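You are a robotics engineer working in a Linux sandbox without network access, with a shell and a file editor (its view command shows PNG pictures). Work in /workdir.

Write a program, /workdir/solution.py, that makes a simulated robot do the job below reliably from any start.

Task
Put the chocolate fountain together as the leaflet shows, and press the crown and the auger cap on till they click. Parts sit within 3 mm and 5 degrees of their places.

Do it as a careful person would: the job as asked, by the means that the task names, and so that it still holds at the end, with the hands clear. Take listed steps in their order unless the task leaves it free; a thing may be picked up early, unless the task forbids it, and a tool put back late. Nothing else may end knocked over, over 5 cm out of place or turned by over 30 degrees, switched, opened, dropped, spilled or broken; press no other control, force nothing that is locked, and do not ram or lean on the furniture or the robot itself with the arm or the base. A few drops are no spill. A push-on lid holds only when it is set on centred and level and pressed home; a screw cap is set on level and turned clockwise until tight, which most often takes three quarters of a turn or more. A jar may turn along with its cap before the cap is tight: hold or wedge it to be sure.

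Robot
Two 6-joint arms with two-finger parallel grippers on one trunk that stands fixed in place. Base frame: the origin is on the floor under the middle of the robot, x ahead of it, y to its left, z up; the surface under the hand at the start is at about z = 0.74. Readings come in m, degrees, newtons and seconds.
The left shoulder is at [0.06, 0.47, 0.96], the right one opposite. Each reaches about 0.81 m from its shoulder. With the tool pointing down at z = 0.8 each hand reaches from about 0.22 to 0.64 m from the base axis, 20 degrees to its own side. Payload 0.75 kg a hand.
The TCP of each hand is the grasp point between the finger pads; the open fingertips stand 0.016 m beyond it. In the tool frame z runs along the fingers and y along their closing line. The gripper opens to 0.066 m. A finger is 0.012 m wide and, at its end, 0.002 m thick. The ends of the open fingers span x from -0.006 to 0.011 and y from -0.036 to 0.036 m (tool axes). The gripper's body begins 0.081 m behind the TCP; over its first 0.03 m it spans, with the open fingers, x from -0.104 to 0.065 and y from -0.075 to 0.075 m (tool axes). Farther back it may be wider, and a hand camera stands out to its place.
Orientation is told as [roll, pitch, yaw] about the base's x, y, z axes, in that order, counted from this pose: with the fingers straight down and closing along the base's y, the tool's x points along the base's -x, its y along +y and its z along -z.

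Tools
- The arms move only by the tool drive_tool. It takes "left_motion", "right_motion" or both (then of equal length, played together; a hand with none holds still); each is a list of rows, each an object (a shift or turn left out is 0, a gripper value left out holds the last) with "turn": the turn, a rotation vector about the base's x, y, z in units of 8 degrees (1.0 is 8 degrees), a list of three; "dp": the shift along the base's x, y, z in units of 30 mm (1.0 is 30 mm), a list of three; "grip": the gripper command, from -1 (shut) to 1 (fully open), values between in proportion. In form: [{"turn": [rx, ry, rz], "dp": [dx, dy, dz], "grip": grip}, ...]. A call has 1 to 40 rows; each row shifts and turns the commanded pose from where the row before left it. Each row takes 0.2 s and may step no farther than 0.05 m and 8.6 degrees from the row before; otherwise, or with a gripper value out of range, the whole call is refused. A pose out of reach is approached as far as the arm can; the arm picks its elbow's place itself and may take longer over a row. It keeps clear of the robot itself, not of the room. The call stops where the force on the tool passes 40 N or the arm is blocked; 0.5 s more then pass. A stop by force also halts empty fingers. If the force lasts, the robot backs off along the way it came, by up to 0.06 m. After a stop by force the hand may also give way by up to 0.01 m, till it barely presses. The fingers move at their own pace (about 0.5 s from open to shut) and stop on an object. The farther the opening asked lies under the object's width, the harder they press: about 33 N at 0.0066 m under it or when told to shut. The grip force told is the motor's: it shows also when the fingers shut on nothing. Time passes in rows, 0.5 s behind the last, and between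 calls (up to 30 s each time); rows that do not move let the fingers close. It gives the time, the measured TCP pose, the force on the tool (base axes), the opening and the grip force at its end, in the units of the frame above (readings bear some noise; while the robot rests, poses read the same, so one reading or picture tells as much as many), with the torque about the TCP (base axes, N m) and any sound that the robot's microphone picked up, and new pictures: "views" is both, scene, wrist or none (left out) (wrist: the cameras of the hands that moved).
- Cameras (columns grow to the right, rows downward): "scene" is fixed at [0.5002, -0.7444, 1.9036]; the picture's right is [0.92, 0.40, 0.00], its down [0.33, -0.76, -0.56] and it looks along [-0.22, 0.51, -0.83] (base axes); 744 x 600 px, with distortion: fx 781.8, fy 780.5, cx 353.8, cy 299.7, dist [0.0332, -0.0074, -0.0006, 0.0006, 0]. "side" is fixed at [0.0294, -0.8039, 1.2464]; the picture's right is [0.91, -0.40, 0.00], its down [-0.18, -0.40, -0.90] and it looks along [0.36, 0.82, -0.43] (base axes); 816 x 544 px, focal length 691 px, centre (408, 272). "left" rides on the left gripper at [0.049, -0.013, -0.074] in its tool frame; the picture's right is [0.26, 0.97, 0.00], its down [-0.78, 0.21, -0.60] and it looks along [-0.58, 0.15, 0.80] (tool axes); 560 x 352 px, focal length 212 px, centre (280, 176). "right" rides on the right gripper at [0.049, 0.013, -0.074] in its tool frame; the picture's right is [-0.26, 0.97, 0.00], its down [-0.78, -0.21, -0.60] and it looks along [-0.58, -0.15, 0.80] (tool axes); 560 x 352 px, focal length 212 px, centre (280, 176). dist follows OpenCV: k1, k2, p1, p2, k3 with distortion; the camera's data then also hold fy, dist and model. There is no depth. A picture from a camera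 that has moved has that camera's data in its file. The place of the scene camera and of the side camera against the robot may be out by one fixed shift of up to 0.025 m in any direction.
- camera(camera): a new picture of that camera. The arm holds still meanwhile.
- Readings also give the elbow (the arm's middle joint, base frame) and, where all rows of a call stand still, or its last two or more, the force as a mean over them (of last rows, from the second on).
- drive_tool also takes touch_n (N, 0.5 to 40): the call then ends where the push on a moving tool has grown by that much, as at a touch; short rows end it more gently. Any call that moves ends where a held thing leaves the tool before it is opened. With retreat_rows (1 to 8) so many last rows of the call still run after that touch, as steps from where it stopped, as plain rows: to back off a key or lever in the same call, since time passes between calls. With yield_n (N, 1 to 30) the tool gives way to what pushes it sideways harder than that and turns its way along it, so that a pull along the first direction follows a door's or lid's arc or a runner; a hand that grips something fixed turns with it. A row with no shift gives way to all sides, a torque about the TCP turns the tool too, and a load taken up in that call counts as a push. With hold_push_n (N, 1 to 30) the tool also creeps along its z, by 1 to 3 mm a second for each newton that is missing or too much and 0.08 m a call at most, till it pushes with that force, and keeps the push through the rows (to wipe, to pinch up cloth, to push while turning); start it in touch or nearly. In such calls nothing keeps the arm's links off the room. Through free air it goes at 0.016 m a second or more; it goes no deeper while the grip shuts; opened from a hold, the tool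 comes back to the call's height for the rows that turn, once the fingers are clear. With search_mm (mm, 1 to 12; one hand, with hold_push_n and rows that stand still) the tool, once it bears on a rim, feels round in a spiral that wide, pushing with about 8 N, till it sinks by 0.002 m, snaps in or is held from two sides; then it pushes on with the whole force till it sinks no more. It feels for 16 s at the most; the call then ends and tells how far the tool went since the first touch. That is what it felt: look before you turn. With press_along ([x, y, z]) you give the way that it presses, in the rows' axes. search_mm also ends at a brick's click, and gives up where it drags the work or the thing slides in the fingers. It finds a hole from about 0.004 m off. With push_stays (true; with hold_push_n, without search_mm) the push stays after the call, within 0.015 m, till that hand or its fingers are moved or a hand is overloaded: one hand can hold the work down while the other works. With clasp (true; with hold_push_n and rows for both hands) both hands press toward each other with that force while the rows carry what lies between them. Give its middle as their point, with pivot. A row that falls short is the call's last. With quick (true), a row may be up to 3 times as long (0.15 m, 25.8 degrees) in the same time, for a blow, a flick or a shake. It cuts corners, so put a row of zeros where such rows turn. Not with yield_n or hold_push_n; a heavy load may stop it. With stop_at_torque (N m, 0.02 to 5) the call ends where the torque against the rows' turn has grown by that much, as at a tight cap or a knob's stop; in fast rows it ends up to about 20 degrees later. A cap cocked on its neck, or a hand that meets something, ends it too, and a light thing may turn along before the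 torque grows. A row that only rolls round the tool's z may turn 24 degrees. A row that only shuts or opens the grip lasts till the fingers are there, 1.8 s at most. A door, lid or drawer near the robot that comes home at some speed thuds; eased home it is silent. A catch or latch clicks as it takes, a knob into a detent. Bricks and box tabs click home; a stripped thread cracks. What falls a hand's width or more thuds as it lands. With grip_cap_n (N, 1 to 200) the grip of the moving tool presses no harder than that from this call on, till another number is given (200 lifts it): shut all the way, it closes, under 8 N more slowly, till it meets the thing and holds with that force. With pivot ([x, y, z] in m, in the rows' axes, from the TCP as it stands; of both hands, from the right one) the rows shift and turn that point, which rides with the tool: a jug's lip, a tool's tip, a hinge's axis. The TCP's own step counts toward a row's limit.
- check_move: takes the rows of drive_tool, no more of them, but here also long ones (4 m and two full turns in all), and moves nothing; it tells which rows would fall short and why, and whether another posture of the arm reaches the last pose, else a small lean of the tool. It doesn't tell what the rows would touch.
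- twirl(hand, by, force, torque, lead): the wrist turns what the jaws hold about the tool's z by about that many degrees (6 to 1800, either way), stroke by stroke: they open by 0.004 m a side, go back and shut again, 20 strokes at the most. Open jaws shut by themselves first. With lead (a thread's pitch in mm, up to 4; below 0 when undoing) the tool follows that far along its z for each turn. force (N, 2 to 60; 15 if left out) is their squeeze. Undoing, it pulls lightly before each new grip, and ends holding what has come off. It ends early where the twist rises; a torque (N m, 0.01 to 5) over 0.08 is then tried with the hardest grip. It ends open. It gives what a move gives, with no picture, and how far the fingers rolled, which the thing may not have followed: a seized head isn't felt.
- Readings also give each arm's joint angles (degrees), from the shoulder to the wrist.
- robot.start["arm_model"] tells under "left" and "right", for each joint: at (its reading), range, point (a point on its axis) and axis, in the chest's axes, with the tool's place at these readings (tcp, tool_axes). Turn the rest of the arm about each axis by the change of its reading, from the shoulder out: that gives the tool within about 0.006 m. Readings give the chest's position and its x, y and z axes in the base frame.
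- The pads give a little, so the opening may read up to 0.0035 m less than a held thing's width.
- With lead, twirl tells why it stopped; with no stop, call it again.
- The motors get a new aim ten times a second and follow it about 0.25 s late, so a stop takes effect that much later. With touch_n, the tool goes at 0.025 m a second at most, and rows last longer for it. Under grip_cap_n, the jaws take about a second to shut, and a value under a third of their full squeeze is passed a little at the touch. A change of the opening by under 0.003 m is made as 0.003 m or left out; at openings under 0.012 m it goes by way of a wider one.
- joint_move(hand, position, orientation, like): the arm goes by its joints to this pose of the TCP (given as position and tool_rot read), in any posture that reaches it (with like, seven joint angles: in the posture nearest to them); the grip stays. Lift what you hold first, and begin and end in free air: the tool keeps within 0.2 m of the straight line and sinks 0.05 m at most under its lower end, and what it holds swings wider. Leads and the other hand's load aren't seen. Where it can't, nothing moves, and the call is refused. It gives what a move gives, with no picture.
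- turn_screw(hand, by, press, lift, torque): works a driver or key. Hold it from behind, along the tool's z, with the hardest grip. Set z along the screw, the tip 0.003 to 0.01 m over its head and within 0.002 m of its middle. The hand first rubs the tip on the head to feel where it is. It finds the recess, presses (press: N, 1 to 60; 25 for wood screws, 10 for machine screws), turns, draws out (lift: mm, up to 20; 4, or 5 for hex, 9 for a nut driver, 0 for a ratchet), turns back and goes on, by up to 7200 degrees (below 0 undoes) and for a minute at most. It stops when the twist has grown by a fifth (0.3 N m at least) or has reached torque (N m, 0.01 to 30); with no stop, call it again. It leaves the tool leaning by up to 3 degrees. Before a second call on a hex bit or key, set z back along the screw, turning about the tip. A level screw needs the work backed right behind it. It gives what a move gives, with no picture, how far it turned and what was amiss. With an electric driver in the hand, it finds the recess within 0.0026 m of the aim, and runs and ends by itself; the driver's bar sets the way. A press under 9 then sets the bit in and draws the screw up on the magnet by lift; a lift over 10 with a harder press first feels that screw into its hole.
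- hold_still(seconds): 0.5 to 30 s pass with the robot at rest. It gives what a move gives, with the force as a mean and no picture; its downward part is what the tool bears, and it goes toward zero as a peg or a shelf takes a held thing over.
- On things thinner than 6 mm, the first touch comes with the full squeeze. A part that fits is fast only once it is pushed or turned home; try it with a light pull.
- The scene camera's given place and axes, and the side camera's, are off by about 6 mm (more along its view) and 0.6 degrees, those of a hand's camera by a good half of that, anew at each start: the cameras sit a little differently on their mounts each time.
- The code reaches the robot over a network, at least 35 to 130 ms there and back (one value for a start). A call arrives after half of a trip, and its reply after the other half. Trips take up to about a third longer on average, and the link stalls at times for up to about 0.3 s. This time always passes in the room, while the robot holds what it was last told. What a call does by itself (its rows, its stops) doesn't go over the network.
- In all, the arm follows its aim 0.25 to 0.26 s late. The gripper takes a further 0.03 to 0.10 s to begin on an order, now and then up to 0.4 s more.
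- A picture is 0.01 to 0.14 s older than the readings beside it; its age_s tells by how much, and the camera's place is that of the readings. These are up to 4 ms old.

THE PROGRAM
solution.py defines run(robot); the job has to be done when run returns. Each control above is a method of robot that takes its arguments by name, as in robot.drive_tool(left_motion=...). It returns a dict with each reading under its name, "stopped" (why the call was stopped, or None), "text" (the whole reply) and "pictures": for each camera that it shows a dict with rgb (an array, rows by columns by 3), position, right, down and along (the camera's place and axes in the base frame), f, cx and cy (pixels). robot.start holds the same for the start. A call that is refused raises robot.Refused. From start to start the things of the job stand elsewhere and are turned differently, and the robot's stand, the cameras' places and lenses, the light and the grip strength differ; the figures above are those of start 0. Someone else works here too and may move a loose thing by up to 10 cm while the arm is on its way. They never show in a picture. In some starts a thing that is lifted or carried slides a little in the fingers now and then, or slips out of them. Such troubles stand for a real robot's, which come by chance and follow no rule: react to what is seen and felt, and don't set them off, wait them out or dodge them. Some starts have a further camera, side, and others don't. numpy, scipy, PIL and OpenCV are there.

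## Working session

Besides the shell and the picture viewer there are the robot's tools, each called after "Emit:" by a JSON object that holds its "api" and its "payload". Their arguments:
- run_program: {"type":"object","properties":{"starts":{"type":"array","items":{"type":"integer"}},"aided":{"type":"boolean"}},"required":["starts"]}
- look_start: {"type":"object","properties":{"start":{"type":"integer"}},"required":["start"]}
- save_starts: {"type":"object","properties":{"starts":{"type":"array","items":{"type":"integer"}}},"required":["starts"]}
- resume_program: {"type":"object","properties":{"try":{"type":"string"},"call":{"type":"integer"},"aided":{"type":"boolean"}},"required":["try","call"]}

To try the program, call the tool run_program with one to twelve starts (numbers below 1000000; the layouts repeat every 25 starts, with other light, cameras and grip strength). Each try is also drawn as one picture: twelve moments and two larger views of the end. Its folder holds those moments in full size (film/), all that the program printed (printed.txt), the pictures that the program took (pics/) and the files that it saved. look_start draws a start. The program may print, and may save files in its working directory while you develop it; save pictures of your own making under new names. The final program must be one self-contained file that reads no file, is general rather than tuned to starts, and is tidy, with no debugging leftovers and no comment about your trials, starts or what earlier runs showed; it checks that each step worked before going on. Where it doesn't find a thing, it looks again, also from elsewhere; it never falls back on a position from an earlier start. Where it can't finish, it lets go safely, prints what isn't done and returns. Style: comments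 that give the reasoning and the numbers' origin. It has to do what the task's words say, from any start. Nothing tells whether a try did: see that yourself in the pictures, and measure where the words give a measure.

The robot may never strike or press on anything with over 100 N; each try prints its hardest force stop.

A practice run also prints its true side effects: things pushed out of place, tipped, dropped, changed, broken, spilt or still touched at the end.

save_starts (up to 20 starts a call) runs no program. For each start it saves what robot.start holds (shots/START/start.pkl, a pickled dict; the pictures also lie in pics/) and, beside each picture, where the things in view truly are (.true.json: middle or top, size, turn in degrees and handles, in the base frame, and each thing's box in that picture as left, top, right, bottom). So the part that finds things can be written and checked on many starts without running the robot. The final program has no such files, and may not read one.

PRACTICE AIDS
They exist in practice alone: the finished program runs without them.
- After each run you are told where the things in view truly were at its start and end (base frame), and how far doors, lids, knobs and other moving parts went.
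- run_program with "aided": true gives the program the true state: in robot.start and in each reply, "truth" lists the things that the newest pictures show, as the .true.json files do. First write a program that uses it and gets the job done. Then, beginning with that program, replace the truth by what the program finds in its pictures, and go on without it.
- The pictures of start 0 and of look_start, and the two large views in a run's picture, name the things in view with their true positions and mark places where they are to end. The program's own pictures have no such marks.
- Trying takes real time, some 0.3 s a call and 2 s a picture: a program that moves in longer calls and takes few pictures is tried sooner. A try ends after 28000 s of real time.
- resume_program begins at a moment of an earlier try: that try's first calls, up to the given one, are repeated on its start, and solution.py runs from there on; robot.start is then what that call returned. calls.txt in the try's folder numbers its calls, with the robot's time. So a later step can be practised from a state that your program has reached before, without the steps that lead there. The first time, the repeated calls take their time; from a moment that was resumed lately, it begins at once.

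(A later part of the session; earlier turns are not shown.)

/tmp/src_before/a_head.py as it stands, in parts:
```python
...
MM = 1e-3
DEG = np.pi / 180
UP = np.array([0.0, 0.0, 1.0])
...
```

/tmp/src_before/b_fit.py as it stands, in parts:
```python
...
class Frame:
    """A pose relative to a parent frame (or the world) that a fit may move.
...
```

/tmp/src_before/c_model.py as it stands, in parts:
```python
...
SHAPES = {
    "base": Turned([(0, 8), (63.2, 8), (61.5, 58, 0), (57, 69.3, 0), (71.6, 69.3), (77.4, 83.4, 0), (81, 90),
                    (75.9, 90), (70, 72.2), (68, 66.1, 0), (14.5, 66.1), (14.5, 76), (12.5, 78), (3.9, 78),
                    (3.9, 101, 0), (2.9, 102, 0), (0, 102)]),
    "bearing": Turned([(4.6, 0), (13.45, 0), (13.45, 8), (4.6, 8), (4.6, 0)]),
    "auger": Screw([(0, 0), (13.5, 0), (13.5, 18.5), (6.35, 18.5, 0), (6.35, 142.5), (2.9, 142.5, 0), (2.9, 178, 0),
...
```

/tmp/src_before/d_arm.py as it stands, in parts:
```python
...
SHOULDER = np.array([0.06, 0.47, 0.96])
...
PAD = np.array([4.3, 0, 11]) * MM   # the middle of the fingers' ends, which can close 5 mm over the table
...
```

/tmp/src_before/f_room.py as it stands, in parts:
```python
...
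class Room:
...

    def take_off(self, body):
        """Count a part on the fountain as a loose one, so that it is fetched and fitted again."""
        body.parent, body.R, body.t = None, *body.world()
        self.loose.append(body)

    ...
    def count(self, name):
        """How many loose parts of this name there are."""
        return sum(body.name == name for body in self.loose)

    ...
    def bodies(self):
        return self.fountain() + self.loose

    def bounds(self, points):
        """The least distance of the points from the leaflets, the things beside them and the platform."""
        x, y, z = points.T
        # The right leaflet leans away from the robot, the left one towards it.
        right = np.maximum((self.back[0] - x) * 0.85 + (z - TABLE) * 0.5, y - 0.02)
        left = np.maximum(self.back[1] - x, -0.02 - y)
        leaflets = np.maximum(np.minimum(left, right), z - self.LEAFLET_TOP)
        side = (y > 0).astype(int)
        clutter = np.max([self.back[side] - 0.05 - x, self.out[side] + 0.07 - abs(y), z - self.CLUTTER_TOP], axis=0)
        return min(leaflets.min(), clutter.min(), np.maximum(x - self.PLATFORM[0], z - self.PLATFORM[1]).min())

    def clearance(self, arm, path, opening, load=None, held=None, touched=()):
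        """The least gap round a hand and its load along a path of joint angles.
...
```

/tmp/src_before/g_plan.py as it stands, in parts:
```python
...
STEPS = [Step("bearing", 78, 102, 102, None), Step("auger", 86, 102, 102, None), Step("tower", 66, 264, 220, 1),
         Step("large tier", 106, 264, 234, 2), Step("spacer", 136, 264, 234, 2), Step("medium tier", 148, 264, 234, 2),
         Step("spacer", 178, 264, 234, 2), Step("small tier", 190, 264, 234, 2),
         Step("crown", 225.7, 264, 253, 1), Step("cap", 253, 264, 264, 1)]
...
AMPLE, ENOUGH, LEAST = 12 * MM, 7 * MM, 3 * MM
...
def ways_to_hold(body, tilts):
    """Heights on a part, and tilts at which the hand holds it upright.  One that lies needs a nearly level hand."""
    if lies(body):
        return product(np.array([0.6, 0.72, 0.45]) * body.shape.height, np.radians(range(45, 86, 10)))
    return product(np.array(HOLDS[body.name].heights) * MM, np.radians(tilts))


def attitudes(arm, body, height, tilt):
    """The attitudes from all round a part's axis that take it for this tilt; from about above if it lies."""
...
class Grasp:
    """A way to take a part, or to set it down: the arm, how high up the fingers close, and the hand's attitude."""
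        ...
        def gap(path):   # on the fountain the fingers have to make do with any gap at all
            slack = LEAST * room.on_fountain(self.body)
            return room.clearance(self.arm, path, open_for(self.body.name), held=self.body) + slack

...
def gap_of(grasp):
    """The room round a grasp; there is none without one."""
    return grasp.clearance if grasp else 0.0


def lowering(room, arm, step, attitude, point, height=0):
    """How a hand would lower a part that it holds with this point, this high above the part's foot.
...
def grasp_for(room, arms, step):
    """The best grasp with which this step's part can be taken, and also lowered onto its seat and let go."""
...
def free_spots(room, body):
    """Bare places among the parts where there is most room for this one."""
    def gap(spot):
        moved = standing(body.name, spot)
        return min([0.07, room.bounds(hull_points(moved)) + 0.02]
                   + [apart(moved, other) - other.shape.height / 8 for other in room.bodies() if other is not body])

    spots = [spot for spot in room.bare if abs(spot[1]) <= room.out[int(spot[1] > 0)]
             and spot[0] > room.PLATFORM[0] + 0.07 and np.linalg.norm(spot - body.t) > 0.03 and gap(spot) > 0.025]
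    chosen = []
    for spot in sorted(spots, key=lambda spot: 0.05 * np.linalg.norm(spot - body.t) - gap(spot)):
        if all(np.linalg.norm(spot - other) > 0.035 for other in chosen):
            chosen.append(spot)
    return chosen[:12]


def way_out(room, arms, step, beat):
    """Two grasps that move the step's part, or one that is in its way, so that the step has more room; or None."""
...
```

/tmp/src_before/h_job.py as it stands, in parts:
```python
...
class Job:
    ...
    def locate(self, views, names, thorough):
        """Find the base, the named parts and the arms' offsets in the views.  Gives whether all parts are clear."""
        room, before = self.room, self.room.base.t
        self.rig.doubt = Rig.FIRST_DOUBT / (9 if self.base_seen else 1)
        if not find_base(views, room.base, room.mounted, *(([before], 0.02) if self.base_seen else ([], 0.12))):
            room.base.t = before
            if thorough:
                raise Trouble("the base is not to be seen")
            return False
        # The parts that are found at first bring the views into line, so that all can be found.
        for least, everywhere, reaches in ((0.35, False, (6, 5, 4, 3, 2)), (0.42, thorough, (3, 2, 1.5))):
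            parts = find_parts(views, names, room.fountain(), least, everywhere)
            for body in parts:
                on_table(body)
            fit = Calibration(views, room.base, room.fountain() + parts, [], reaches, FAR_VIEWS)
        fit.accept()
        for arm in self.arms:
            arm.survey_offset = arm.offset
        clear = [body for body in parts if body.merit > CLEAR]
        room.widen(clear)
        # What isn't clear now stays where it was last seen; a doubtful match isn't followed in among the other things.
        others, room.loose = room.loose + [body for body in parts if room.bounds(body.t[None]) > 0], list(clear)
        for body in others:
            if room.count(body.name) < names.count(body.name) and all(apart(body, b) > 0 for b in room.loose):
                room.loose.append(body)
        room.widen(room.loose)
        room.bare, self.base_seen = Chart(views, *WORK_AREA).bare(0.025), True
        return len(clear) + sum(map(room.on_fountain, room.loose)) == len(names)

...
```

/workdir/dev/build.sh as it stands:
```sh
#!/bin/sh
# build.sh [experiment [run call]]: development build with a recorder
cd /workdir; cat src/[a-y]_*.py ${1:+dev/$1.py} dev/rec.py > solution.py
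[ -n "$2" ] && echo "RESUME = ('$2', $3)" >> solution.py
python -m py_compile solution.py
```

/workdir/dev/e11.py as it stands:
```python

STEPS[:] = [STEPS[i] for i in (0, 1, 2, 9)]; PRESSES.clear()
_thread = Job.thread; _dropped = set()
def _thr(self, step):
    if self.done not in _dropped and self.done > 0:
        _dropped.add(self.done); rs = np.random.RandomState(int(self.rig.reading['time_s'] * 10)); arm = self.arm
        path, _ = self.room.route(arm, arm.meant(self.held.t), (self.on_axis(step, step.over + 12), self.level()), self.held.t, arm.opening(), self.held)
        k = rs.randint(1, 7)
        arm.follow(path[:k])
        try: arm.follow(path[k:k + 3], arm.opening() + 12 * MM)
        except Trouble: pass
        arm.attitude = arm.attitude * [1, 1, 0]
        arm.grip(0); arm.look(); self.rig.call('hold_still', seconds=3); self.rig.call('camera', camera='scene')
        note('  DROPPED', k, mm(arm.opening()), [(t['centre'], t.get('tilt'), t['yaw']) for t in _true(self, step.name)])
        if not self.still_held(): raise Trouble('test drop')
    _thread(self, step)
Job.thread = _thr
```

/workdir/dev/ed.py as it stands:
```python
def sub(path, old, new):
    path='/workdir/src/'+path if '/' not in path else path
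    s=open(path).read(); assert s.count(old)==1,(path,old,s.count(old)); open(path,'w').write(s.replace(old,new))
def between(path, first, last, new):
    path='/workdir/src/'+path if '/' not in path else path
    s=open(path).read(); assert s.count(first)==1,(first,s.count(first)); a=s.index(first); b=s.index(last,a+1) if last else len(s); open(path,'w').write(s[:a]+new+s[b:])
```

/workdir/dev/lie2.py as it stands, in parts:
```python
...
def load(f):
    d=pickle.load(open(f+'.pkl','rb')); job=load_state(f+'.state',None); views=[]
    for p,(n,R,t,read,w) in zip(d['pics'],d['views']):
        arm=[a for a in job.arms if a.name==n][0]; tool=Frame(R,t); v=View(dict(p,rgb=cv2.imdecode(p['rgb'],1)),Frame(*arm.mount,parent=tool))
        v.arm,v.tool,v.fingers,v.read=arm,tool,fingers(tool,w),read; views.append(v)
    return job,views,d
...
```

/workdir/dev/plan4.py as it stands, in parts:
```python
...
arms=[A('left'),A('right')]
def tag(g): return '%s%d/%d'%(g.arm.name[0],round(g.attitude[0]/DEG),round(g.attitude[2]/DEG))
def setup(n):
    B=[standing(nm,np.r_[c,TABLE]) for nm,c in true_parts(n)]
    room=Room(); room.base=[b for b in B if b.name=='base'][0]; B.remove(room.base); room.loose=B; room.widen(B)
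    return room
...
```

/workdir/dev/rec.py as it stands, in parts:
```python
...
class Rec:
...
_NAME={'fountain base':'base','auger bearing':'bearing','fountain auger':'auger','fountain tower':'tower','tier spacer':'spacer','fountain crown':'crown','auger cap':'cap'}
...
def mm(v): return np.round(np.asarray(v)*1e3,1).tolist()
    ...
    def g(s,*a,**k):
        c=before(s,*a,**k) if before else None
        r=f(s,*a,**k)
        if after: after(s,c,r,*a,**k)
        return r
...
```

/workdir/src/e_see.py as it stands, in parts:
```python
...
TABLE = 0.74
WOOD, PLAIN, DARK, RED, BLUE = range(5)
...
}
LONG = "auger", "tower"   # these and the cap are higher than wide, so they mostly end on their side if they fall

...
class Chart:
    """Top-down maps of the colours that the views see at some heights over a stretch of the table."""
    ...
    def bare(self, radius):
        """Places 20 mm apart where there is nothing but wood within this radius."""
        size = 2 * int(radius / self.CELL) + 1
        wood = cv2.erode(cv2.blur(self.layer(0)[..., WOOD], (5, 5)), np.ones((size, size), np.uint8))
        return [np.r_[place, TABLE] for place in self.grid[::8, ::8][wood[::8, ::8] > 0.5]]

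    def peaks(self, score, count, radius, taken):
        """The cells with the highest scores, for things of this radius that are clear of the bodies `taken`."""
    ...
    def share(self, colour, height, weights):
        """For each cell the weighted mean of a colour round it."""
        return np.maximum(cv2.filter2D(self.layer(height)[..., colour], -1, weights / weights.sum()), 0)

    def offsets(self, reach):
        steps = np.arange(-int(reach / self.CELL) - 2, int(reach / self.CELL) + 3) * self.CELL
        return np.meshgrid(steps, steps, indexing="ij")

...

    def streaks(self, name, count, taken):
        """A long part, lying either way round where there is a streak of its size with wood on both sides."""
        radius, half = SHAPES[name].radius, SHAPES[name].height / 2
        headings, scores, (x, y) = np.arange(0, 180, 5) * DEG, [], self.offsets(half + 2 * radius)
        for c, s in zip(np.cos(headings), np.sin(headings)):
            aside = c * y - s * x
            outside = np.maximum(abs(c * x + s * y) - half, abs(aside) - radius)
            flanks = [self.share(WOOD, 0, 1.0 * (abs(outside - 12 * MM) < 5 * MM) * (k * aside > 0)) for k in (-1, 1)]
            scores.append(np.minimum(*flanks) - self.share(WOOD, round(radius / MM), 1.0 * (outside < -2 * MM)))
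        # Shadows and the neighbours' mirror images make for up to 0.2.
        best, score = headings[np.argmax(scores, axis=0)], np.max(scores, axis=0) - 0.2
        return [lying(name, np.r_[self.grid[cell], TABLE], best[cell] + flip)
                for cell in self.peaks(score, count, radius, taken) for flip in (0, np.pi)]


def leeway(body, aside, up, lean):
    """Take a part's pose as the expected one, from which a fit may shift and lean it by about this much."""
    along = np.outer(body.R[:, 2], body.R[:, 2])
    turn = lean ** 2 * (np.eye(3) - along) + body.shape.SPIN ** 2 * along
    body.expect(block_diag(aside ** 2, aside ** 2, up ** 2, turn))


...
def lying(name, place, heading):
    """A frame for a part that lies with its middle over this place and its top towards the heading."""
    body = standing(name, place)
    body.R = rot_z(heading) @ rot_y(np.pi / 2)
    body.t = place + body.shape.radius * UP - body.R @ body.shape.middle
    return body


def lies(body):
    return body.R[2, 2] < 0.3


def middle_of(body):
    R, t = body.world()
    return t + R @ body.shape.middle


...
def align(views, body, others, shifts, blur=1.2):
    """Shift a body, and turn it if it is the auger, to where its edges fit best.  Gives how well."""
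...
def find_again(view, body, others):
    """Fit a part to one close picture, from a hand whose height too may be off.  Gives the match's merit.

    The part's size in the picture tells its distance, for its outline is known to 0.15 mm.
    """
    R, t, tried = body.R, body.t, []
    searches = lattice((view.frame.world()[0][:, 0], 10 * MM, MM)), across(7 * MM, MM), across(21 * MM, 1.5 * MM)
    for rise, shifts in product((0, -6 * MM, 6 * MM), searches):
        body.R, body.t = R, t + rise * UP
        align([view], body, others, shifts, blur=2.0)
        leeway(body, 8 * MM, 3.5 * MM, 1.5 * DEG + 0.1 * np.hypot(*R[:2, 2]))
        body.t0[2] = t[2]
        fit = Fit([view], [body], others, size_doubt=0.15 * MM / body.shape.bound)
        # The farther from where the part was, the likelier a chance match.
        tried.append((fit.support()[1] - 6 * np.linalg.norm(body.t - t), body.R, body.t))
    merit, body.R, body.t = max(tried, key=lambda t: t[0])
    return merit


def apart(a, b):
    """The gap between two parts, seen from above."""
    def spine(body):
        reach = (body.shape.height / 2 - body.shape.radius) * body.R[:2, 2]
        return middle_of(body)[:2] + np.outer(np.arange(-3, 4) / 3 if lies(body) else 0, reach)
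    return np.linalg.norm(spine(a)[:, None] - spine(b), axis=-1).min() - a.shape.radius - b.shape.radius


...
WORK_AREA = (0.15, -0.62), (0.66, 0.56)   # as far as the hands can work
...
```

```bash
cd /workdir; PYTHONPATH=dev python - <<'E'
from ed import *
between('e_see.py','    def streaks(self','\n\ndef leeway','''    def streaks(self, name, count, taken, allowed):
        """A long part, lying either way round in the allowed cells on a streak of its size with wood on both sides."""
        radius, half = SHAPES[name].radius, SHAPES[name].height / 2
        headings, scores, (x, y) = np.arange(0, 180, 5) * DEG, [], self.offsets(half + 2 * radius)
        for c, s in zip(np.cos(headings), np.sin(headings)):
            aside = c * y - s * x
            outside = np.maximum(abs(c * x + s * y) - half, abs(aside) - radius)
            flanks = [self.share(WOOD, 0, 1.0 * (abs(outside - 12 * MM) < 5 * MM) * (k * aside > 0)) for k in (-1, 1)]
            scores.append(np.minimum(*flanks) - self.share(WOOD, round(radius / MM), 1.0 * (outside < -2 * MM)))
        best, score = headings[np.argmax(scores, axis=0)], np.max(scores, axis=0) - 0.2   # shadows make that much
        return [lying(name, np.r_[self.grid[cell], TABLE], best[cell] + flip)
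                for cell in self.peaks(score * allowed, count, radius, taken) for flip in (0, np.pi)]
''')
sub('e_see.py','''LONG = "auger", "tower"   # these and the cap are higher than wide, so they mostly end on their side if they fall''','''LONG = "auger", "tower"   # these mostly end on their side if they fall''')
sub('e_see.py','''    for rise, shifts in product((0, -6 * MM, 6 * MM), searches):
        body.R, body.t = R, t + rise * UP
        align([view], body, others, shifts, blur=2.0)
        leeway(body, 8 * MM, 3.5 * MM, 1.5 * DEG + 0.1 * np.hypot(*R[:2, 2]))
''','''    # Lying steel mirrors the wood, and its outline is too faint for that.
    rises, up = ([0], 0.5 * MM) if lies(body) else ([0, -6 * MM, 6 * MM], 3.5 * MM)
    for rise, shifts in product(rises, searches):
        body.R, body.t = R, t + rise * UP
        align([view], body, others, shifts, blur=2.0)
        leeway(body, 8 * MM, up, 1.5 * DEG + 0.1 * np.hypot(*R[:2, 2]))
''')
sub('f_room.py','''    def take_off(self, body):''','''    def among_parts(self, places, beyond=0.0):
        """Whether places lie no farther back than the parts, nor farther out but for a margin."""
        x, y = places[..., 0], places[..., 1]
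        side = (y > 0).astype(int)
        return (x > self.PLATFORM[0] + 0.07) & (x < self.back[side]) & (abs(y) <= self.out[side] + beyond)

    def take_off(self, body):''')
sub('f_room.py','''        leaflets = np.maximum(np.minimum(left, right), z - self.LEAFLET_TOP)
        side = (y > 0).astype(int)
''','''        side = (y > 0).astype(int)
        # One more may stand far out, where neither the parked hand nor one that takes a part needs to go.
        outer = np.maximum(self.out[side] + 0.15, SHOULDER[1] + 0.08) - abs(y)
        leaflets = np.maximum(np.min([left, right, outer], axis=0), z - self.LEAFLET_TOP)
''')
sub('g_plan.py','''    spots = [spot for spot in room.bare if abs(spot[1]) <= room.out[int(spot[1] > 0)]
             and spot[0] > room.PLATFORM[0] + 0.07 and np.linalg.norm(spot - body.t) > 0.03 and gap(spot) > 0.025]
''','''    spots = [spot for spot in room.bare
             if room.among_parts(spot) and np.linalg.norm(spot - body.t) > 0.03 and gap(spot) > 0.025]
''')
sub('h_job.py','''        room.bare, self.base_seen = Chart(views, *WORK_AREA).bare(0.025), True
''','''        chart = Chart(views, *WORK_AREA)
        room.bare, self.base_seen = chart.bare(0.025), True
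        for name in LONG:
            if thorough and room.count(name) < names.count(name):   # it stands nowhere, so it may have fallen over
                guesses = chart.streaks(name, 2, room.bodies(), room.among_parts(chart.grid, 0.05))
                fallen = [sighting(views, body, room.bodies(), 12 * MM) for body in guesses]
                room.loose += sorted((body for body in fallen if body.merit > 0.3), key=lambda body: body.merit)[-1:]
''')
E
cat > dev/lie3.py <<'E'
import sys,os
sys.argv,files=sys.argv[:1],sys.argv[1:]
src=open('/workdir/dev/lie2.py').read().split("if __name__")[0]; exec(src)
ALL=["bearing","auger","tower","large tier","spacer","medium tier","spacer","small tier","crown","cap"]
_s=sighting
def sighting(views,b,o,w):
    r=_s(views,b,o,w)
    if lies(r): print('     try',mm(middle_of(r)),round(np.arctan2(r.R[1,2],r.R[0,2])/DEG),'%.2f'%r.merit)
    return r
_fp=find_parts
def find_parts(views,names,known,least,thorough=False): return _fp(views,names,known,least,thorough and bool(os.environ.get('TH')))
for f in files:
    job,views,d=load('/tmp/lie/'+f); name=_NAME[d['truth']['name']]; T=d['truth']
    names=ALL[len(job.room.mounted):]; room=job.room; room.loose=[b for b in room.loose if not lies(b)]
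    print('##',f,len(views),T['centre'],T['yaw'])
    job.locate(views,names,thorough=True); room=job.room
    print('  ',len(room.loose),'of',len(names),'out',mm(room.out),'back',mm(room.back),[(b.name,lies(b),mm(middle_of(b)),round(b.merit,2)) for b in room.loose if b.name==name])
    if room.count(name):
        step=STEPS[job.done]; g=grasp_for(room,job.arms,step); w=gap_of(g)<ENOUGH and way_out(room,job.arms,step,LEAST)
        print('   grasp',g and (g.arm.name,np.degrees(g.attitude).round(),mm(g.clearance)),'way out',w and (w[0].body.name,mm(w[0].clearance),mm(w[1].body.t)))
E
sh dev/build.sh; python dev/lie3.py 033_start21_1 033_start23_1 033_start8_1 033_start7_1 033_start12_1 033_start1_1 2>&1 | tail -70
```

```text
## 033_start21_1 26 [0.497, 0.189, 0.761] 150.0
     try [498.0, 192.6, 765.4] 50 0.29
     try [499.5, 190.3, 762.0] -128 0.35
     try [597.5, -318.3, 760.3] 177 0.20
     try [589.5, -321.7, 761.6] -5 0.22
   8 of 8 out [316.7, 329.2] back [623.5, 616.3] [('tower', np.True_, [499.5, 190.3, 762.0], np.float64(0.35))]
   grasp ('left', array([ -5.,  -0., -94.]), 12.2) way out False
## 033_start23_1 26 [0.476, 0.269, 0.761] -42.0
     try [474.4, 271.2, 761.7] 42 0.32
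     try [477.3, 267.0, 760.9] -138 0.37
     try [455.9, 251.4, 759.6] 42 0.19
     try [476.1, 232.0, 764.5] -140 0.18
   8 of 8 out [578.6, 405.8] back [580.6, 592.0] [('tower', np.True_, [477.3, 267.0, 760.9], np.float64(0.37))]
   grasp ('left', array([ -46.,   -0., -113.]), 13.0) way out False
## 033_start8_1 26 [0.345, 0.294, 0.761] 0.0
     try [332.3, 297.8, 762.0] 92 0.34
     try [331.6, 296.9, 760.5] -91 0.40
     try [332.0, 318.8, 761.6] 92 0.31
     try [330.0, 337.1, 763.8] -91 0.37
   8 of 8 out [323.7, 423.8] back [540.5, 528.1] [('tower', np.True_, [331.6, 296.9, 760.5], np.float64(0.4))]
   grasp ('left', array([-46.,  -0., -56.]), 12.5) way out False
## 033_start7_1 26 [0.459, 0.306, 0.754] -31.0
     try [454.5, 311.9, 753.7] 60 0.72
     try [453.1, 309.0, 753.4] -120 0.47
     try [445.5, 295.9, 753.3] 60 0.50
     try [436.2, 280.4, 754.0] -120 0.48
   9 of 9 out [373.9, 428.5] back [535.1, 521.1] [('auger', np.True_, [454.5, 311.9, 753.7], np.float64(0.72))]
   grasp None way out None
## 033_start12_1 26 [0.541, 0.267, 0.021] -146.0
     try [326.6, -626.7, 758.9] 0 0.37
     try [325.7, -627.4, 758.8] 180 0.36
     try [363.7, -626.3, 758.0] -1 0.23
     try [378.4, -627.1, 756.1] -179 0.29
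   8 of 8 out [624.5, 368.9] back [529.7, 518.5] [('tower', np.True_, [326.6, -626.7, 758.9], np.float64(0.37))]
   grasp ('right', array([-36.,  -0.,  32.]), 25.7) way out False
## 033_start1_1 26 [0.452, -0.074, 0.027] 158.0
     try [563.6, -404.4, 760.5] 0 0.22
     try [563.2, -402.5, 760.7] 179 0.27
     try [378.7, 240.1, 762.0] 129 0.22
     try [382.5, 229.3, 758.0] -50 0.22
   7 of 8 out [438.6, 276.0] back [566.4, 552.4] []
```

```bash
cd /workdir; (SRC=/tmp/src_before python dev/plan4.py > /tmp/p_before.txt 2>/dev/null &  python dev/plan4.py > /tmp/p_after.txt 2>/dev/null; wait); diff /tmp/p_before.txt /tmp/p_after.txt; cat /tmp/p_after.txt
```

```text
10c10
< 9 r10/105 r40/0 l55/0 r48/0 l45/0 r30/0 r40/60 l45/-45 r35/0 r10/-90*10
---
> 9 r10/105 r40/0 l55/0 r48/0 l45/0 r30/0 r40/60 l45/-60 r35/0 r10/-90*10
14c14
< 13 l30/-75 l40/45 l45/0 r43/0 r40/105 r40/45 [spacer 0 move spacer r0/105 r0/0 by [  99. -244.]] r40/0 l40/0 r35/0 r35/45
---
> 13 l30/-75 l40/45 l45/0 r43/0 r40/135 r40/45 [spacer 0 move spacer r0/105 r0/0 by [  99. -244.]] r40/0 l40/0 r35/0 r35/45
18c18
< 17 r30/30 l45/0 l45/30 r43/0 r35/45 r40/60 l35/-45 l40/-60 r35/0 r35/-15
---
> 17 r30/30 l45/0 l45/30 r43/0 r35/45 r35/60 l35/-45 l35/-60 r35/0 r35/-15
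20,21c20,21
< 19 [bearing 0 move tower l50/0 l50/0 by [63. 38.]] l45/30*11 l40/15 l45/30 r48/0 l35/0 r40/45 r40/0 l40/0 r35/0 r35/105
< 20 r10/90 l45/0 l45/45 r43/0 l40/0 r40/60 r40/45 l35/0 r35/-45 [cap 6 move cap r0/0 r0/0 by [  7. -77.]] r35/45
---
> 19 [bearing 0 move tower l50/0 l50/0 by [63. 38.]] l45/30*11 l40/15 l45/30 r48/0 l35/0 r40/45 r40/0 l40/0 r35/0 r35/-135
> 20 r10/90 l45/0 l45/45 r43/0 l40/0 r35/60 r40/45 l35/0 r35/-45 [cap 6 move cap r0/0 r0/0 by [  7. -77.]] r35/45
25c25
< 24 l30/30 l40/30 l45/-45 r48/0 r35/0 r40/60 l40/45 l40/0 r35/0 l35/-30
---
> 24 l30/30 l40/30 l45/-45 r48/0 r35/0 r40/-105 l40/45 l40/0 r35/0 l35/-30
0 [bearing 0 move auger l40/-30 l40/-30 by [-109.  -67.]] l40/30 r40/0 l45/45 r43/0 r35/0 r30/0 l40/-45 l40/0 r35/-45 r35/0
1 r35/0 l40/0 r45/0 r43/0 r35/0 r40/0 l45/30 l45/0 r40/0 r35/0
2 l35/30 l35/0 l45/0 r43/0 r35/45 r40/45 r45/30*11 l35/0 r35/0 r35/0
3 l35/45 l40/30 l45/45 r43/0 l40/0 r40/0 r35/0 l40/0 r35/0 r30/0
4 [bearing 0 move tower l50/0 l50/0 by [-212. -216.]] l40/30*10 l40/15 l45/0 r48/0 l40/0 r40/0 r40/-30 l40/0 r45/0 r40/0
5 [bearing 0 move auger l40/0 l40/0 by [-73. -54.]] r30/-60 r40/-30 l65/0 r48/0 r35/105 r40/-75 [spacer 0 move spacer l30/0 l30/30 by [ 78. -19.]] l50/0 r40/0 r35/0 r20/60
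6 r5/105 l40/15 l45/0 r48/0 l40/0 r30/0 r25/0 l40/0 r35/0 r25/-15*8
7 l30/0 l40/30 l45/0 r48/0 l35/0 r40/0 r40/30 l40/0 r35/0 l35/-45
8 r30/-15 l35/0 l40/0 r48/0 l40/0 r40/0 l40/0 l40/0 r40/0 r40/0
9 r10/105 r40/0 l55/0 r48/0 l45/0 r30/0 r40/60 l45/-60 r35/0 r10/-90*10
10 r30/-15 l35/0 l45/0 r48/0 r40/30 r40/0 l20/0 l40/0 r40/0 l35/0
11 l35/0 l40/60 l45/0 r48/0 r45/0 r50/0 r45/0 l40/0 r50/0 l40/0
12 r30/-45 l40/15 l45/0 r43/0 l40/0 r40/0 r40/30 l40/0 r35/-30 l35/-30
13 l30/-75 l40/45 l45/0 r43/0 r40/135 r40/45 [spacer 0 move spacer r0/105 r0/0 by [  99. -244.]] r40/0 l40/0 r35/0 r35/45
14 l30/45 l40/30 l45/45 r43/0 r40/0 r40/0 l40/0 l40/0 r35/-30 r35/0
15 r30/45 r40/0 l65/0 r48/0 r40/0 r30/0 r35/-15 r50/15 r35/0 r35/0
16 l30/-30 l40/0 l45/0 r48/0 l40/-30 r50/0 r45/0 l40/0 r50/0 l35/15
17 r30/30 l45/0 l45/30 r43/0 r35/45 r35/60 l35/-45 l35/-60 r35/0 r35/-15
18 l35/-30 l40/0 l55/0 r43/0 r40/0 r40/0 l45/-30*10 l50/0 r40/0 r40/0
19 [bearing 0 move tower l50/0 l50/0 by [63. 38.]] l45/30*11 l40/15 l45/30 r48/0 l35/0 r40/45 r40/0 l40/0 r35/0 r35/-135
20 r10/90 l45/0 l45/45 r43/0 l40/0 r35/60 r40/45 l35/0 r35/-45 [cap 6 move cap r0/0 r0/0 by [  7. -77.]] r35/45
21 l30/-15 l40/0 l50/0 r48/0 l40/0 r50/0 r45/0 l40/0 r50/0 l45/0
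22 l30/15 l40/15 l55/0 r43/0 r40/0 r40/0 l45/0 l45/30 r40/0 l50/0
23 l45/0 l40/15 l45/0 r48/0 l40/0 r40/0 l40/-30 l40/0 r35/-30 r35/0
24 l30/30 l40/30 l45/-45 r48/0 r35/0 r40/-105 l40/45 l40/0 r35/0 l35/-30
```

```bash
cd /workdir; PYTHONPATH=dev python - <<'E'
from ed import *
sub('f_room.py','self.out[side] + 0.15, SHOULDER[1] + 0.08','self.out[side] + 0.19, SHOULDER[1] + 0.09')
E
cat > /tmp/t7.py <<'E'
import sys; sys.argv=sys.argv[:1]
exec(open('/workdir/dev/plan4.py').read().split("if __name__")[0])
room=setup(7); bare(room)
room.loose=[b for b in room.loose if b.name not in('bearing','auger')]; room.mounted.append(Frame(t=78*MM*UP,parent=room.base,shape=SHAPES['bearing']))
a=lying('auger',np.r_[.4545,.312,TABLE],60*DEG); room.loose.append(a)
print([(b.name,round(apart(a,b)*1e3)) for b in room.bodies()],room.back,room.out)
for rem in ([],['tower'],['small tier'],['tower','small tier']):
    keep=room.loose; room.loose=[b for b in keep if b.name not in rem]
    g=grasp_for(room,arms,STEPS[1]); print(rem,g and (tag(g),g.clearance)); room.loose=keep
for h,t in ways_to_hold(a,[]):
    for at in attitudes(arms[0],a,h,t)[:1]:
        g=Grasp(arms[0],a,h,at); print(round(h*1e3),round(t/DEG),np.degrees(at).round(),g.within,round(room.clearance(arms[0],[g.joints],.045,held=a)*1e3),lowering(room,arms[0],STEPS[1],np.array([t,0,0]),PAD,h)[2:])
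E
python /tmp/t7.py; python dev/plan4.py 9 13 17 19 20 24 2>/dev/null | diff - /tmp/p_before.txt | grep '<'
```

```text
< 13 l30/-75 l40/45 l45/0 r43/0 r40/120 r40/45 [spacer 0 move spacer r0/105 r0/0 by [  99. -244.]] r40/0 l40/0 r35/0 r35/45
< 17 r30/30 l45/0 l45/30 r43/0 r35/45 r35/60 l35/-45 l40/-60 r35/0 r35/-15
< 19 [bearing 0 move tower l50/0 l50/0 by [63. 38.]] l45/30*11 l40/15 l45/30 r48/0 l35/0 r40/45 r40/0 l40/0 r35/0 r35/-135Traceback (most recent call last):
  File "/tmp/t7.py", line 6, in <module>
    print([(b.name,round(apart(a,b)*1e3)) for b in room.bodies()],room.back,room.out)
            ^^^^^^
AttributeError: 'Frame' object has no attribute 'name'
```

```bash
cd /workdir; sed -i "s/print(\[(b.name,round/print([(getattr(b,'name',''),round/" /tmp/t7.py; python /tmp/t7.py
```

```text
[('base', 123), ('', 190), ('cap', 178), ('crown', 587), ('large tier', 317), ('medium tier', 463), ('small tier', 10), ('spacer', 336), ('spacer', 95), ('tower', 3), ('auger', -26)] [0.536 0.523] [0.379 0.422]
[] None
['tower'] ('l-16/155', np.float64(0.00960765988662915))
['small tier'] None
['tower', 'small tier'] ('l-16/155', np.float64(0.00960765988662915))
107 45 [-45.  -0.  79.] True -80 (True, 0.060000000000000005)
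107 55 [-35.  -0.  79.] True -66 (True, 0.060000000000000005)
107 65 [-25.  -0.  79.] True -48 (True, 0.060000000000000005)
107 75 [-15.  -0.  79.] True -38 (True, 0.060000000000000005)
107 85 [-5. -0. 79.] True -28 (True, np.float64(0.05249762162566185))
128 45 [-45.  -0.  77.] True -91 (True, 0.060000000000000005)
128 55 [-35.  -0.  77.] True -77 (True, 0.060000000000000005)
128 65 [-25.  -0.  77.] True -57 (True, 0.060000000000000005)
128 75 [-15.   0.  77.] True -49 (True, 0.060000000000000005)
128 85 [-5. -0. 77.] True -39 (True, 0.060000000000000005)
80 45 [-45.  -0.  83.] True -66 (True, 0.060000000000000005)
80 55 [-35.   0.  83.] True -53 (True, 0.060000000000000005)
80 65 [-25.  -0.  83.] True -37 (True, 0.060000000000000005)
80 75 [-15.  -0.  83.] True -25 (True, np.float64(0.04750789329409599))
80 85 [-5. -0. 83.] True -15 (True, np.float64(0.028844410553574562))
```

```bash
cd /workdir; sed -i 's/if self.done not in _dropped and self.done > 0:/if self.done not in _dropped and self.done == 2:/; s/^STEPS\[:\] = .*/_advance = Job.advance\ndef _adv(self):\n    _advance(self)\n    if self.done == 3: raise SystemExit\nJob.advance = _adv/; s/k = rs.randint(1, 7)/k = rs.randint(3, 6)/' dev/e11.py; sh dev/build.sh e11; head -12 dev/e11.py
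```

```text
_advance = Job.advance
def _adv(self):
    _advance(self)
    if self.done == 3: raise SystemExit
Job.advance = _adv
_thread = Job.thread; _dropped = set()
def _thr(self, step):
    if self.done not in _dropped and self.done == 2:
        _dropped.add(self.done); rs = np.random.RandomState(int(self.rig.reading['time_s'] * 10)); arm = self.arm
        path, _ = self.room.route(arm, arm.meant(self.held.t), (self.on_axis(step, step.over + 12), self.level()), self.held.t, arm.opening(), self.held)
        k = rs.randint(3, 6)
```

Emit:
{"api": "run_program", "payload": {"starts": [21,23,8,4,24,17], "aided": true}}

```text
start 21: the program ran to its end; ended at 400 s after 251 calls; force stops 0; side effects: none; picture: runs/034_start21/film.png
truly, at the start (base frame, m): fountain base middle [0.517, 0.024, 0.791], turned -86.0 degrees; auger bearing middle [0.366, 0.023, 0.744], turned -10.0 degrees; fountain auger middle [0.536, 0.151, 0.829], turned -124.0 degrees; fountain tower middle [0.566, 0.301, 0.824], turned 102.0 degrees; large tier middle [0.545, -0.163, 0.755], turned -90.0 degrees; tier spacer middle [0.409, 0.177, 0.746], turned 154.0 degrees; medium tier middle [0.412, -0.311, 0.755], turned 89.0 degrees; tier spacer middle [0.391, -0.185, 0.746], turned 131.0 degrees; small tier middle [0.486, 0.332, 0.755], turned -83.0 degrees; fountain crown middle [0.533, -0.313, 0.751], turned -34.0 degrees; auger cap middle [0.366, 0.066, 0.75], turned -11.0 degrees
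truly, at the end (base frame, m): fountain base middle [0.517, 0.024, 0.791], turned -86.0 degrees; auger bearing middle [0.517, 0.024, 0.822], turned 17.0 degrees; fountain auger middle [0.517, 0.025, 0.915], turned -144.0 degrees; fountain tower middle [0.517, 0.024, 0.89], turned 75.0 degrees; large tier middle [0.545, -0.163, 0.755], turned -90.0 degrees; tier spacer middle [0.409, 0.177, 0.746], turned 154.0 degrees; medium tier middle [0.412, -0.311, 0.755], turned 89.0 degrees; tier spacer middle [0.391, -0.185, 0.746], turned 131.0 degrees; small tier middle [0.486, 0.332, 0.755], turned -83.0 degrees; fountain crown middle [0.533, -0.313, 0.751], turned -34.0 degrees; auger cap middle [0.366, 0.066, 0.75], turned -11.0 degrees; leaflet middle [0.726, 0.215, 0.873], turned 90.0 degrees; leaflet middle [0.744, -0.222, 0.873], turned -91.0 degrees
Step 3: test drop.
Traceback (most recent call last):
  File "solution.py", line 2122, in run
    else: _main(r)
          ~~~~~^^^
  File "solution.py", line 2052, in run
    Job(robot).work()
    ~~~~~~~~~~~~~~~^^
  File "solution.py", line 2037, in work
    self.advance()
    ~~~~~~~~~~~~^^
  File "solution.py", line 2148, in g
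    r=f(s,*a,**k)
  File "solution.py", line 2057, in _adv
    if self.done == 3: raise SystemExit
                       ^^^^^^^^^^^^^^^^
SystemExit

start 23: the program ran to its end; ended at 494 s after 317 calls; force stops 0; side effects: none; picture: runs/034_start23/film.png
truly, at the start (base frame, m): fountain base middle [0.415, 0.029, 0.791], turned -87.0 degrees; auger bearing middle [0.54, 0.242, 0.744], turned 41.0 degrees; fountain auger middle [0.437, 0.161, 0.829], turned -121.0 degrees; fountain tower middle [0.498, 0.411, 0.824], turned -179.0 degrees; large tier middle [0.509, -0.16, 0.755], turned -93.0 degrees; tier spacer middle [0.512, 0.314, 0.746], turned -45.0 degrees; medium tier middle [0.357, -0.25, 0.755], turned -87.0 degrees; tier spacer middle [0.322, 0.172, 0.746], turned -2.0 degrees; small tier middle [0.381, 0.309, 0.755], turned 140.0 degrees; fountain crown middle [0.535, -0.28, 0.751], turned -82.0 degrees; auger cap middle [0.316, -0.151, 0.75], turned 97.0 degrees; leaflet middle [0.676, 0.265, 0.873], turned 90.0 degrees; leaflet middle [0.703, -0.185, 0.873], turned -85.0 degrees; carousel post middle [0.564, -0.451, 0.819], turned -90.0 degrees
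truly, at the end (base frame, m): fountain base middle [0.415, 0.029, 0.791], turned -87.0 degrees; fountain auger middle [0.415, 0.029, 0.915], turned -119.0 degrees; fountain tower middle [0.415, 0.029, 0.89], turned -144.0 degrees; large tier middle [0.509, -0.16, 0.755], turned -93.0 degrees; tier spacer middle [0.512, 0.314, 0.746], turned -45.0 degrees; medium tier middle [0.357, -0.25, 0.755], turned -87.0 degrees; tier spacer middle [0.322, 0.172, 0.746], turned -2.0 degrees; small tier middle [0.378, 0.306, 0.755], turned 140.0 degrees; fountain crown middle [0.535, -0.28, 0.751], turned -82.0 degrees; auger cap middle [0.316, -0.151, 0.75], turned 97.0 degrees; leaflet middle [0.676, 0.265, 0.873], turned 90.0 degrees; leaflet middle [0.703, -0.185, 0.873], turned -85.0 degrees
Step 3: test drop.
Step 3: the tower is not where it was.
Traceback (most recent call last):
  File "solution.py", line 2122, in run
    else: _main(r)
          ~~~~~^^^
  File "solution.py", line 2052, in run
    Job(robot).work()
    ~~~~~~~~~~~~~~~^^
  File "solution.py", line 2037, in work
    self.advance()
    ~~~~~~~~~~~~^^
  File "solution.py", line 2148, in g
    r=f(s,*a,**k)
  File "solution.py", line 2057, in _adv
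    if self.done == 3: raise SystemExit
                       ^^^^^^^^^^^^^^^^
SystemExit

start 8: the program ran to its end; ended at 357 s after 228 calls; force stops 0; side effects: none; picture: runs/034_start8/film.png
truly, at the start (base frame, m): fountain base middle [0.435, 0.05, 0.791], turned -90.0 degrees; auger bearing middle [0.308, 0.082, 0.744], turned 163.0 degrees; fountain auger middle [0.414, 0.169, 0.829], turned -68.0 degrees; fountain tower middle [0.348, 0.42, 0.824], turned -10.0 degrees; large tier middle [0.459, -0.118, 0.755], turned -82.0 degrees; tier spacer middle [0.441, 0.288, 0.746], turned -103.0 degrees; medium tier middle [0.33, -0.23, 0.755], turned -90.0 degrees; tier spacer middle [0.3, -0.137, 0.746], turned 72.0 degrees; small tier middle [0.431, 0.415, 0.755], turned -4.0 degrees; fountain crown middle [0.493, -0.292, 0.751], turned 153.0 degrees; auger cap middle [0.336, -0.325, 0.75], turned 85.0 degrees; leaflet middle [0.626, 0.265, 0.873], turned 90.0 degrees; leaflet middle [0.655, -0.172, 0.873], turned -86.0 degrees; carousel post middle [0.514, -0.451, 0.819], turned -90.0 degrees
truly, at the end (base frame, m): fountain base middle [0.435, 0.05, 0.791], turned -90.0 degrees; auger bearing middle [0.435, 0.05, 0.822], turned 167.0 degrees; fountain auger middle [0.435, 0.05, 0.915], turned -77.0 degrees; fountain tower middle [0.435, 0.05, 0.89], turned 14.0 degrees; large tier middle [0.459, -0.118, 0.755], turned -82.0 degrees; tier spacer middle [0.441, 0.288, 0.746], turned -103.0 degrees; medium tier middle [0.33, -0.23, 0.755], turned -90.0 degrees; tier spacer middle [0.3, -0.137, 0.746], turned 72.0 degrees; small tier middle [0.431, 0.415, 0.755], turned -4.0 degrees; fountain crown middle [0.493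, -0.292, 0.751], turned 153.0 degrees; auger cap middle [0.336, -0.325, 0.75], turned 85.0 degrees; leaflet middle [0.626, 0.265, 0.873], turned 90.0 degrees; leaflet middle [0.655, -0.172, 0.873], turned -86.0 degrees; pepper grinder barrel middle [0.815, 0.04, 0.787], turned -90.0 degrees
Step 3: test drop.
Traceback (most recent call last):
  File "solution.py", line 2122, in run
    else: _main(r)
          ~~~~~^^^
  File "solution.py", line 2052, in run
    Job(robot).work()
    ~~~~~~~~~~~~~~~^^
  File "solution.py", line 2037, in work
    self.advance()
    ~~~~~~~~~~~~^^
  File "solution.py", line 2148, in g
    r=f(s,*a,**k)
  File "solution.py", line 2057, in _adv
    if self.done == 3: raise SystemExit
                       ^^^^^^^^^^^^^^^^
SystemExit

start 4: the program ran to its end; ended at 1170 s after 672 calls; force stops 0; side effects: cf tower on the floor; picture: runs/034_start4/film.png
truly, at the start (base frame, m): fountain base middle [0.444, 0.043, 0.791], turned -88.0 degrees; auger bearing middle [0.544, 0.274, 0.744], turned -146.0 degrees; fountain auger middle [0.47, 0.159, 0.829], turned -74.0 degrees; fountain tower middle [0.462, 0.356, 0.824], turned 4.0 degrees; large tier middle [0.453, -0.115, 0.755], turned -88.0 degrees; tier spacer middle [0.345, 0.222, 0.746], turned 69.0 degrees; medium tier middle [0.386, -0.254, 0.755], turned -56.0 degrees; tier spacer middle [0.543, -0.345, 0.746], turned -120.0 degrees; small tier middle [0.458, 0.266, 0.755], turned 105.0 degrees; fountain crown middle [0.515, -0.238, 0.751], turned 89.0 degrees; auger cap middle [0.319, -0.142, 0.75], turned -177.0 degrees; leaflet middle [0.696, -0.171, 0.873], turned -87.0 degrees; leaflet middle [0.676, 0.265, 0.873], turned 90.0 degrees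; carousel post middle [0.564, -0.451, 0.819], turned -90.0 degrees
truly, at the end (base frame, m): fountain base middle [0.444, 0.043, 0.791], turned -88.0 degrees; auger bearing middle [0.445, 0.043, 0.822], turned 157.0 degrees; fountain auger middle [0.445, 0.043, 0.915], turned -70.0 degrees; fountain tower middle [0.384, 0.181, 0.025], turned 47.0 degrees; large tier middle [0.453, -0.115, 0.755], turned -88.0 degrees; tier spacer middle [0.345, 0.222, 0.746], turned 69.0 degrees; medium tier middle [0.386, -0.254, 0.755], turned -56.0 degrees; tier spacer middle [0.543, -0.345, 0.746], turned -120.0 degrees; small tier middle [0.458, 0.266, 0.755], turned 105.0 degrees; fountain crown middle [0.515, -0.238, 0.751], turned 89.0 degrees; auger cap middle [0.319, -0.142, 0.75], turned -177.0 degrees; carousel post middle [0.564, -0.451, 0.819], turned -90.0 degrees; carousel spindle middle [0.564, -0.52, 0.832], turned -90.0 degrees; carousel post middle [0.564, -0.589, 0.819], turned -90.0 degrees
Step 3: test drop.
Step 3: the tower is not to be seen.
Step 3: the tower is not where it was.
Step 3: the tower is not to be seen.
Step 3: the tower is not to be seen.
Step 3: the tower is not where it was.
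Step 3: the tower is not to be seen.
Step 3: the tower is not where it was.
Not done: tower, large tier, spacer, medium tier, spacer, small tier, crown, cap.

start 24: the program ran to its end; ended at 283 s after 186 calls; force stops 0; side effects: none; picture: runs/034_start24/film.png
truly, at the start (base frame, m): fountain base middle [0.385, -0.05, 0.791], turned -90.0 degrees; auger bearing middle [0.315, 0.091, 0.744], turned 144.0 degrees; fountain auger middle [0.442, 0.097, 0.829], turned -74.0 degrees; fountain tower middle [0.244, 0.248, 0.824], turned 35.0 degrees; large tier middle [0.415, -0.241, 0.755], turned -94.0 degrees; tier spacer middle [0.362, 0.241, 0.746], turned -90.0 degrees; medium tier middle [0.278, -0.392, 0.755], turned 88.0 degrees; tier spacer middle [0.308, -0.231, 0.746], turned 106.0 degrees; small tier middle [0.348, 0.328, 0.755], turned 34.0 degrees; fountain crown middle [0.404, -0.437, 0.751], turned -90.0 degrees; auger cap middle [0.277, 0.038, 0.75], turned -145.0 degrees; leaflet middle [0.576, 0.165, 0.873], turned 90.0 degrees; leaflet middle [0.591, -0.267, 0.873], turned -89.0 degrees; carousel post middle [0.464, -0.551, 0.819], turned -90.0 degrees
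truly, at the end (base frame, m): fountain base middle [0.385, -0.05, 0.791], turned -90.0 degrees; auger bearing middle [0.384, -0.05, 0.822], turned 111.0 degrees; fountain auger middle [0.386, -0.05, 0.915], turned -114.0 degrees; fountain tower middle [0.385, -0.051, 0.89], turned 72.0 degrees; large tier middle [0.415, -0.241, 0.755], turned -94.0 degrees; tier spacer middle [0.362, 0.241, 0.746], turned -90.0 degrees; medium tier middle [0.278, -0.392, 0.755], turned 88.0 degrees; tier spacer middle [0.308, -0.231, 0.746], turned 106.0 degrees; small tier middle [0.348, 0.328, 0.755], turned 34.0 degrees; fountain crown middle [0.404, -0.437, 0.751], turned -90.0 degrees; auger cap middle [0.277, 0.038, 0.75], turned -145.0 degrees; leaflet middle [0.576, 0.165, 0.873], turned 90.0 degrees; leaflet middle [0.591, -0.267, 0.873], turned -89.0 degrees
Step 3: test drop.
Traceback (most recent call last):
  File "solution.py", line 2122, in run
    else: _main(r)
          ~~~~~^^^
  File "solution.py", line 2052, in run
    Job(robot).work()
    ~~~~~~~~~~~~~~~^^
  File "solution.py", line 2037, in work
    self.advance()
    ~~~~~~~~~~~~^^
  File "solution.py", line 2148, in g
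    r=f(s,*a,**k)
  File "solution.py", line 2057, in _adv
    if self.done == 3: raise SystemExit
                       ^^^^^^^^^^^^^^^^
SystemExit

start 17: the program ran to its end; ended at 1145 s after 652 calls; force stops 0; side effects: none; picture: runs/034_start17/film.png
truly, at the start (base frame, m): fountain base middle [0.362, 0.064, 0.791], turned -101.0 degrees; auger bearing middle [0.299, -0.078, 0.744], turned -160.0 degrees; fountain auger middle [0.365, 0.234, 0.829], turned -79.0 degrees; fountain tower middle [0.416, 0.383, 0.824], turned 72.0 degrees; large tier middle [0.397, -0.161, 0.755], turned -87.0 degrees; tier spacer middle [0.258, 0.246, 0.746], turned 8.0 degrees; medium tier middle [0.276, -0.332, 0.755], turned -169.0 degrees; tier spacer middle [0.253, -0.203, 0.746], turned -55.0 degrees; small tier middle [0.283, 0.322, 0.755], turned 179.0 degrees; fountain crown middle [0.393, -0.327, 0.751], turned -87.0 degrees; auger cap middle [0.428, -0.067, 0.75], turned 167.0 degrees; leaflet middle [0.602, -0.181, 0.873], turned -88.0 degrees; leaflet middle [0.576, 0.265, 0.873], turned 90.0 degrees
truly, at the end (base frame, m): fountain base middle [0.362, 0.064, 0.791], turned -101.0 degrees; auger bearing middle [0.362, 0.063, 0.822], turned 172.0 degrees; fountain auger middle [0.363, 0.063, 0.915], turned -97.0 degrees; fountain tower middle [0.535, 0.341, 0.764], turned 80.0 degrees; large tier middle [0.397, -0.161, 0.755], turned -87.0 degrees; tier spacer middle [0.258, 0.246, 0.746], turned 8.0 degrees; medium tier middle [0.276, -0.332, 0.755], turned -169.0 degrees; tier spacer middle [0.253, -0.203, 0.746], turned -55.0 degrees; small tier middle [0.283, 0.322, 0.755], turned 179.0 degrees; fountain crown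 middle [0.393, -0.327, 0.751], turned -87.0 degrees; auger cap middle [0.428, -0.067, 0.75], turned 167.0 degrees; carousel post middle [0.464, -0.451, 0.819], turned -90.0 degrees; carousel spindle middle [0.464, -0.52, 0.832], turned -90.0 degrees; carousel post middle [0.464, -0.589, 0.819], turned -90.0 degrees; carousel candle middle [0.516, -0.451, 0.778], turned -90.0 degrees; carousel candle middle [0.516, -0.497, 0.778], turned -90.0 degrees
Step 3: test drop.
Step 3: the tower is not where it was.
Step 3: the tower is not to be seen.
Step 3: the tower is not to be seen.
Step 3: the tower is not to be seen.
Step 3: the tower is not where it was.
Step 3: the tower is not where it was.
Step 3: the tower is not where it was.
Not done: tower, large tier, spacer, medium tier, spacer, small tier, crown, cap.
```

```bash
cd /workdir; sh dev/build.sh; cp -r src src_bak_035
```

```text
(no output)
```

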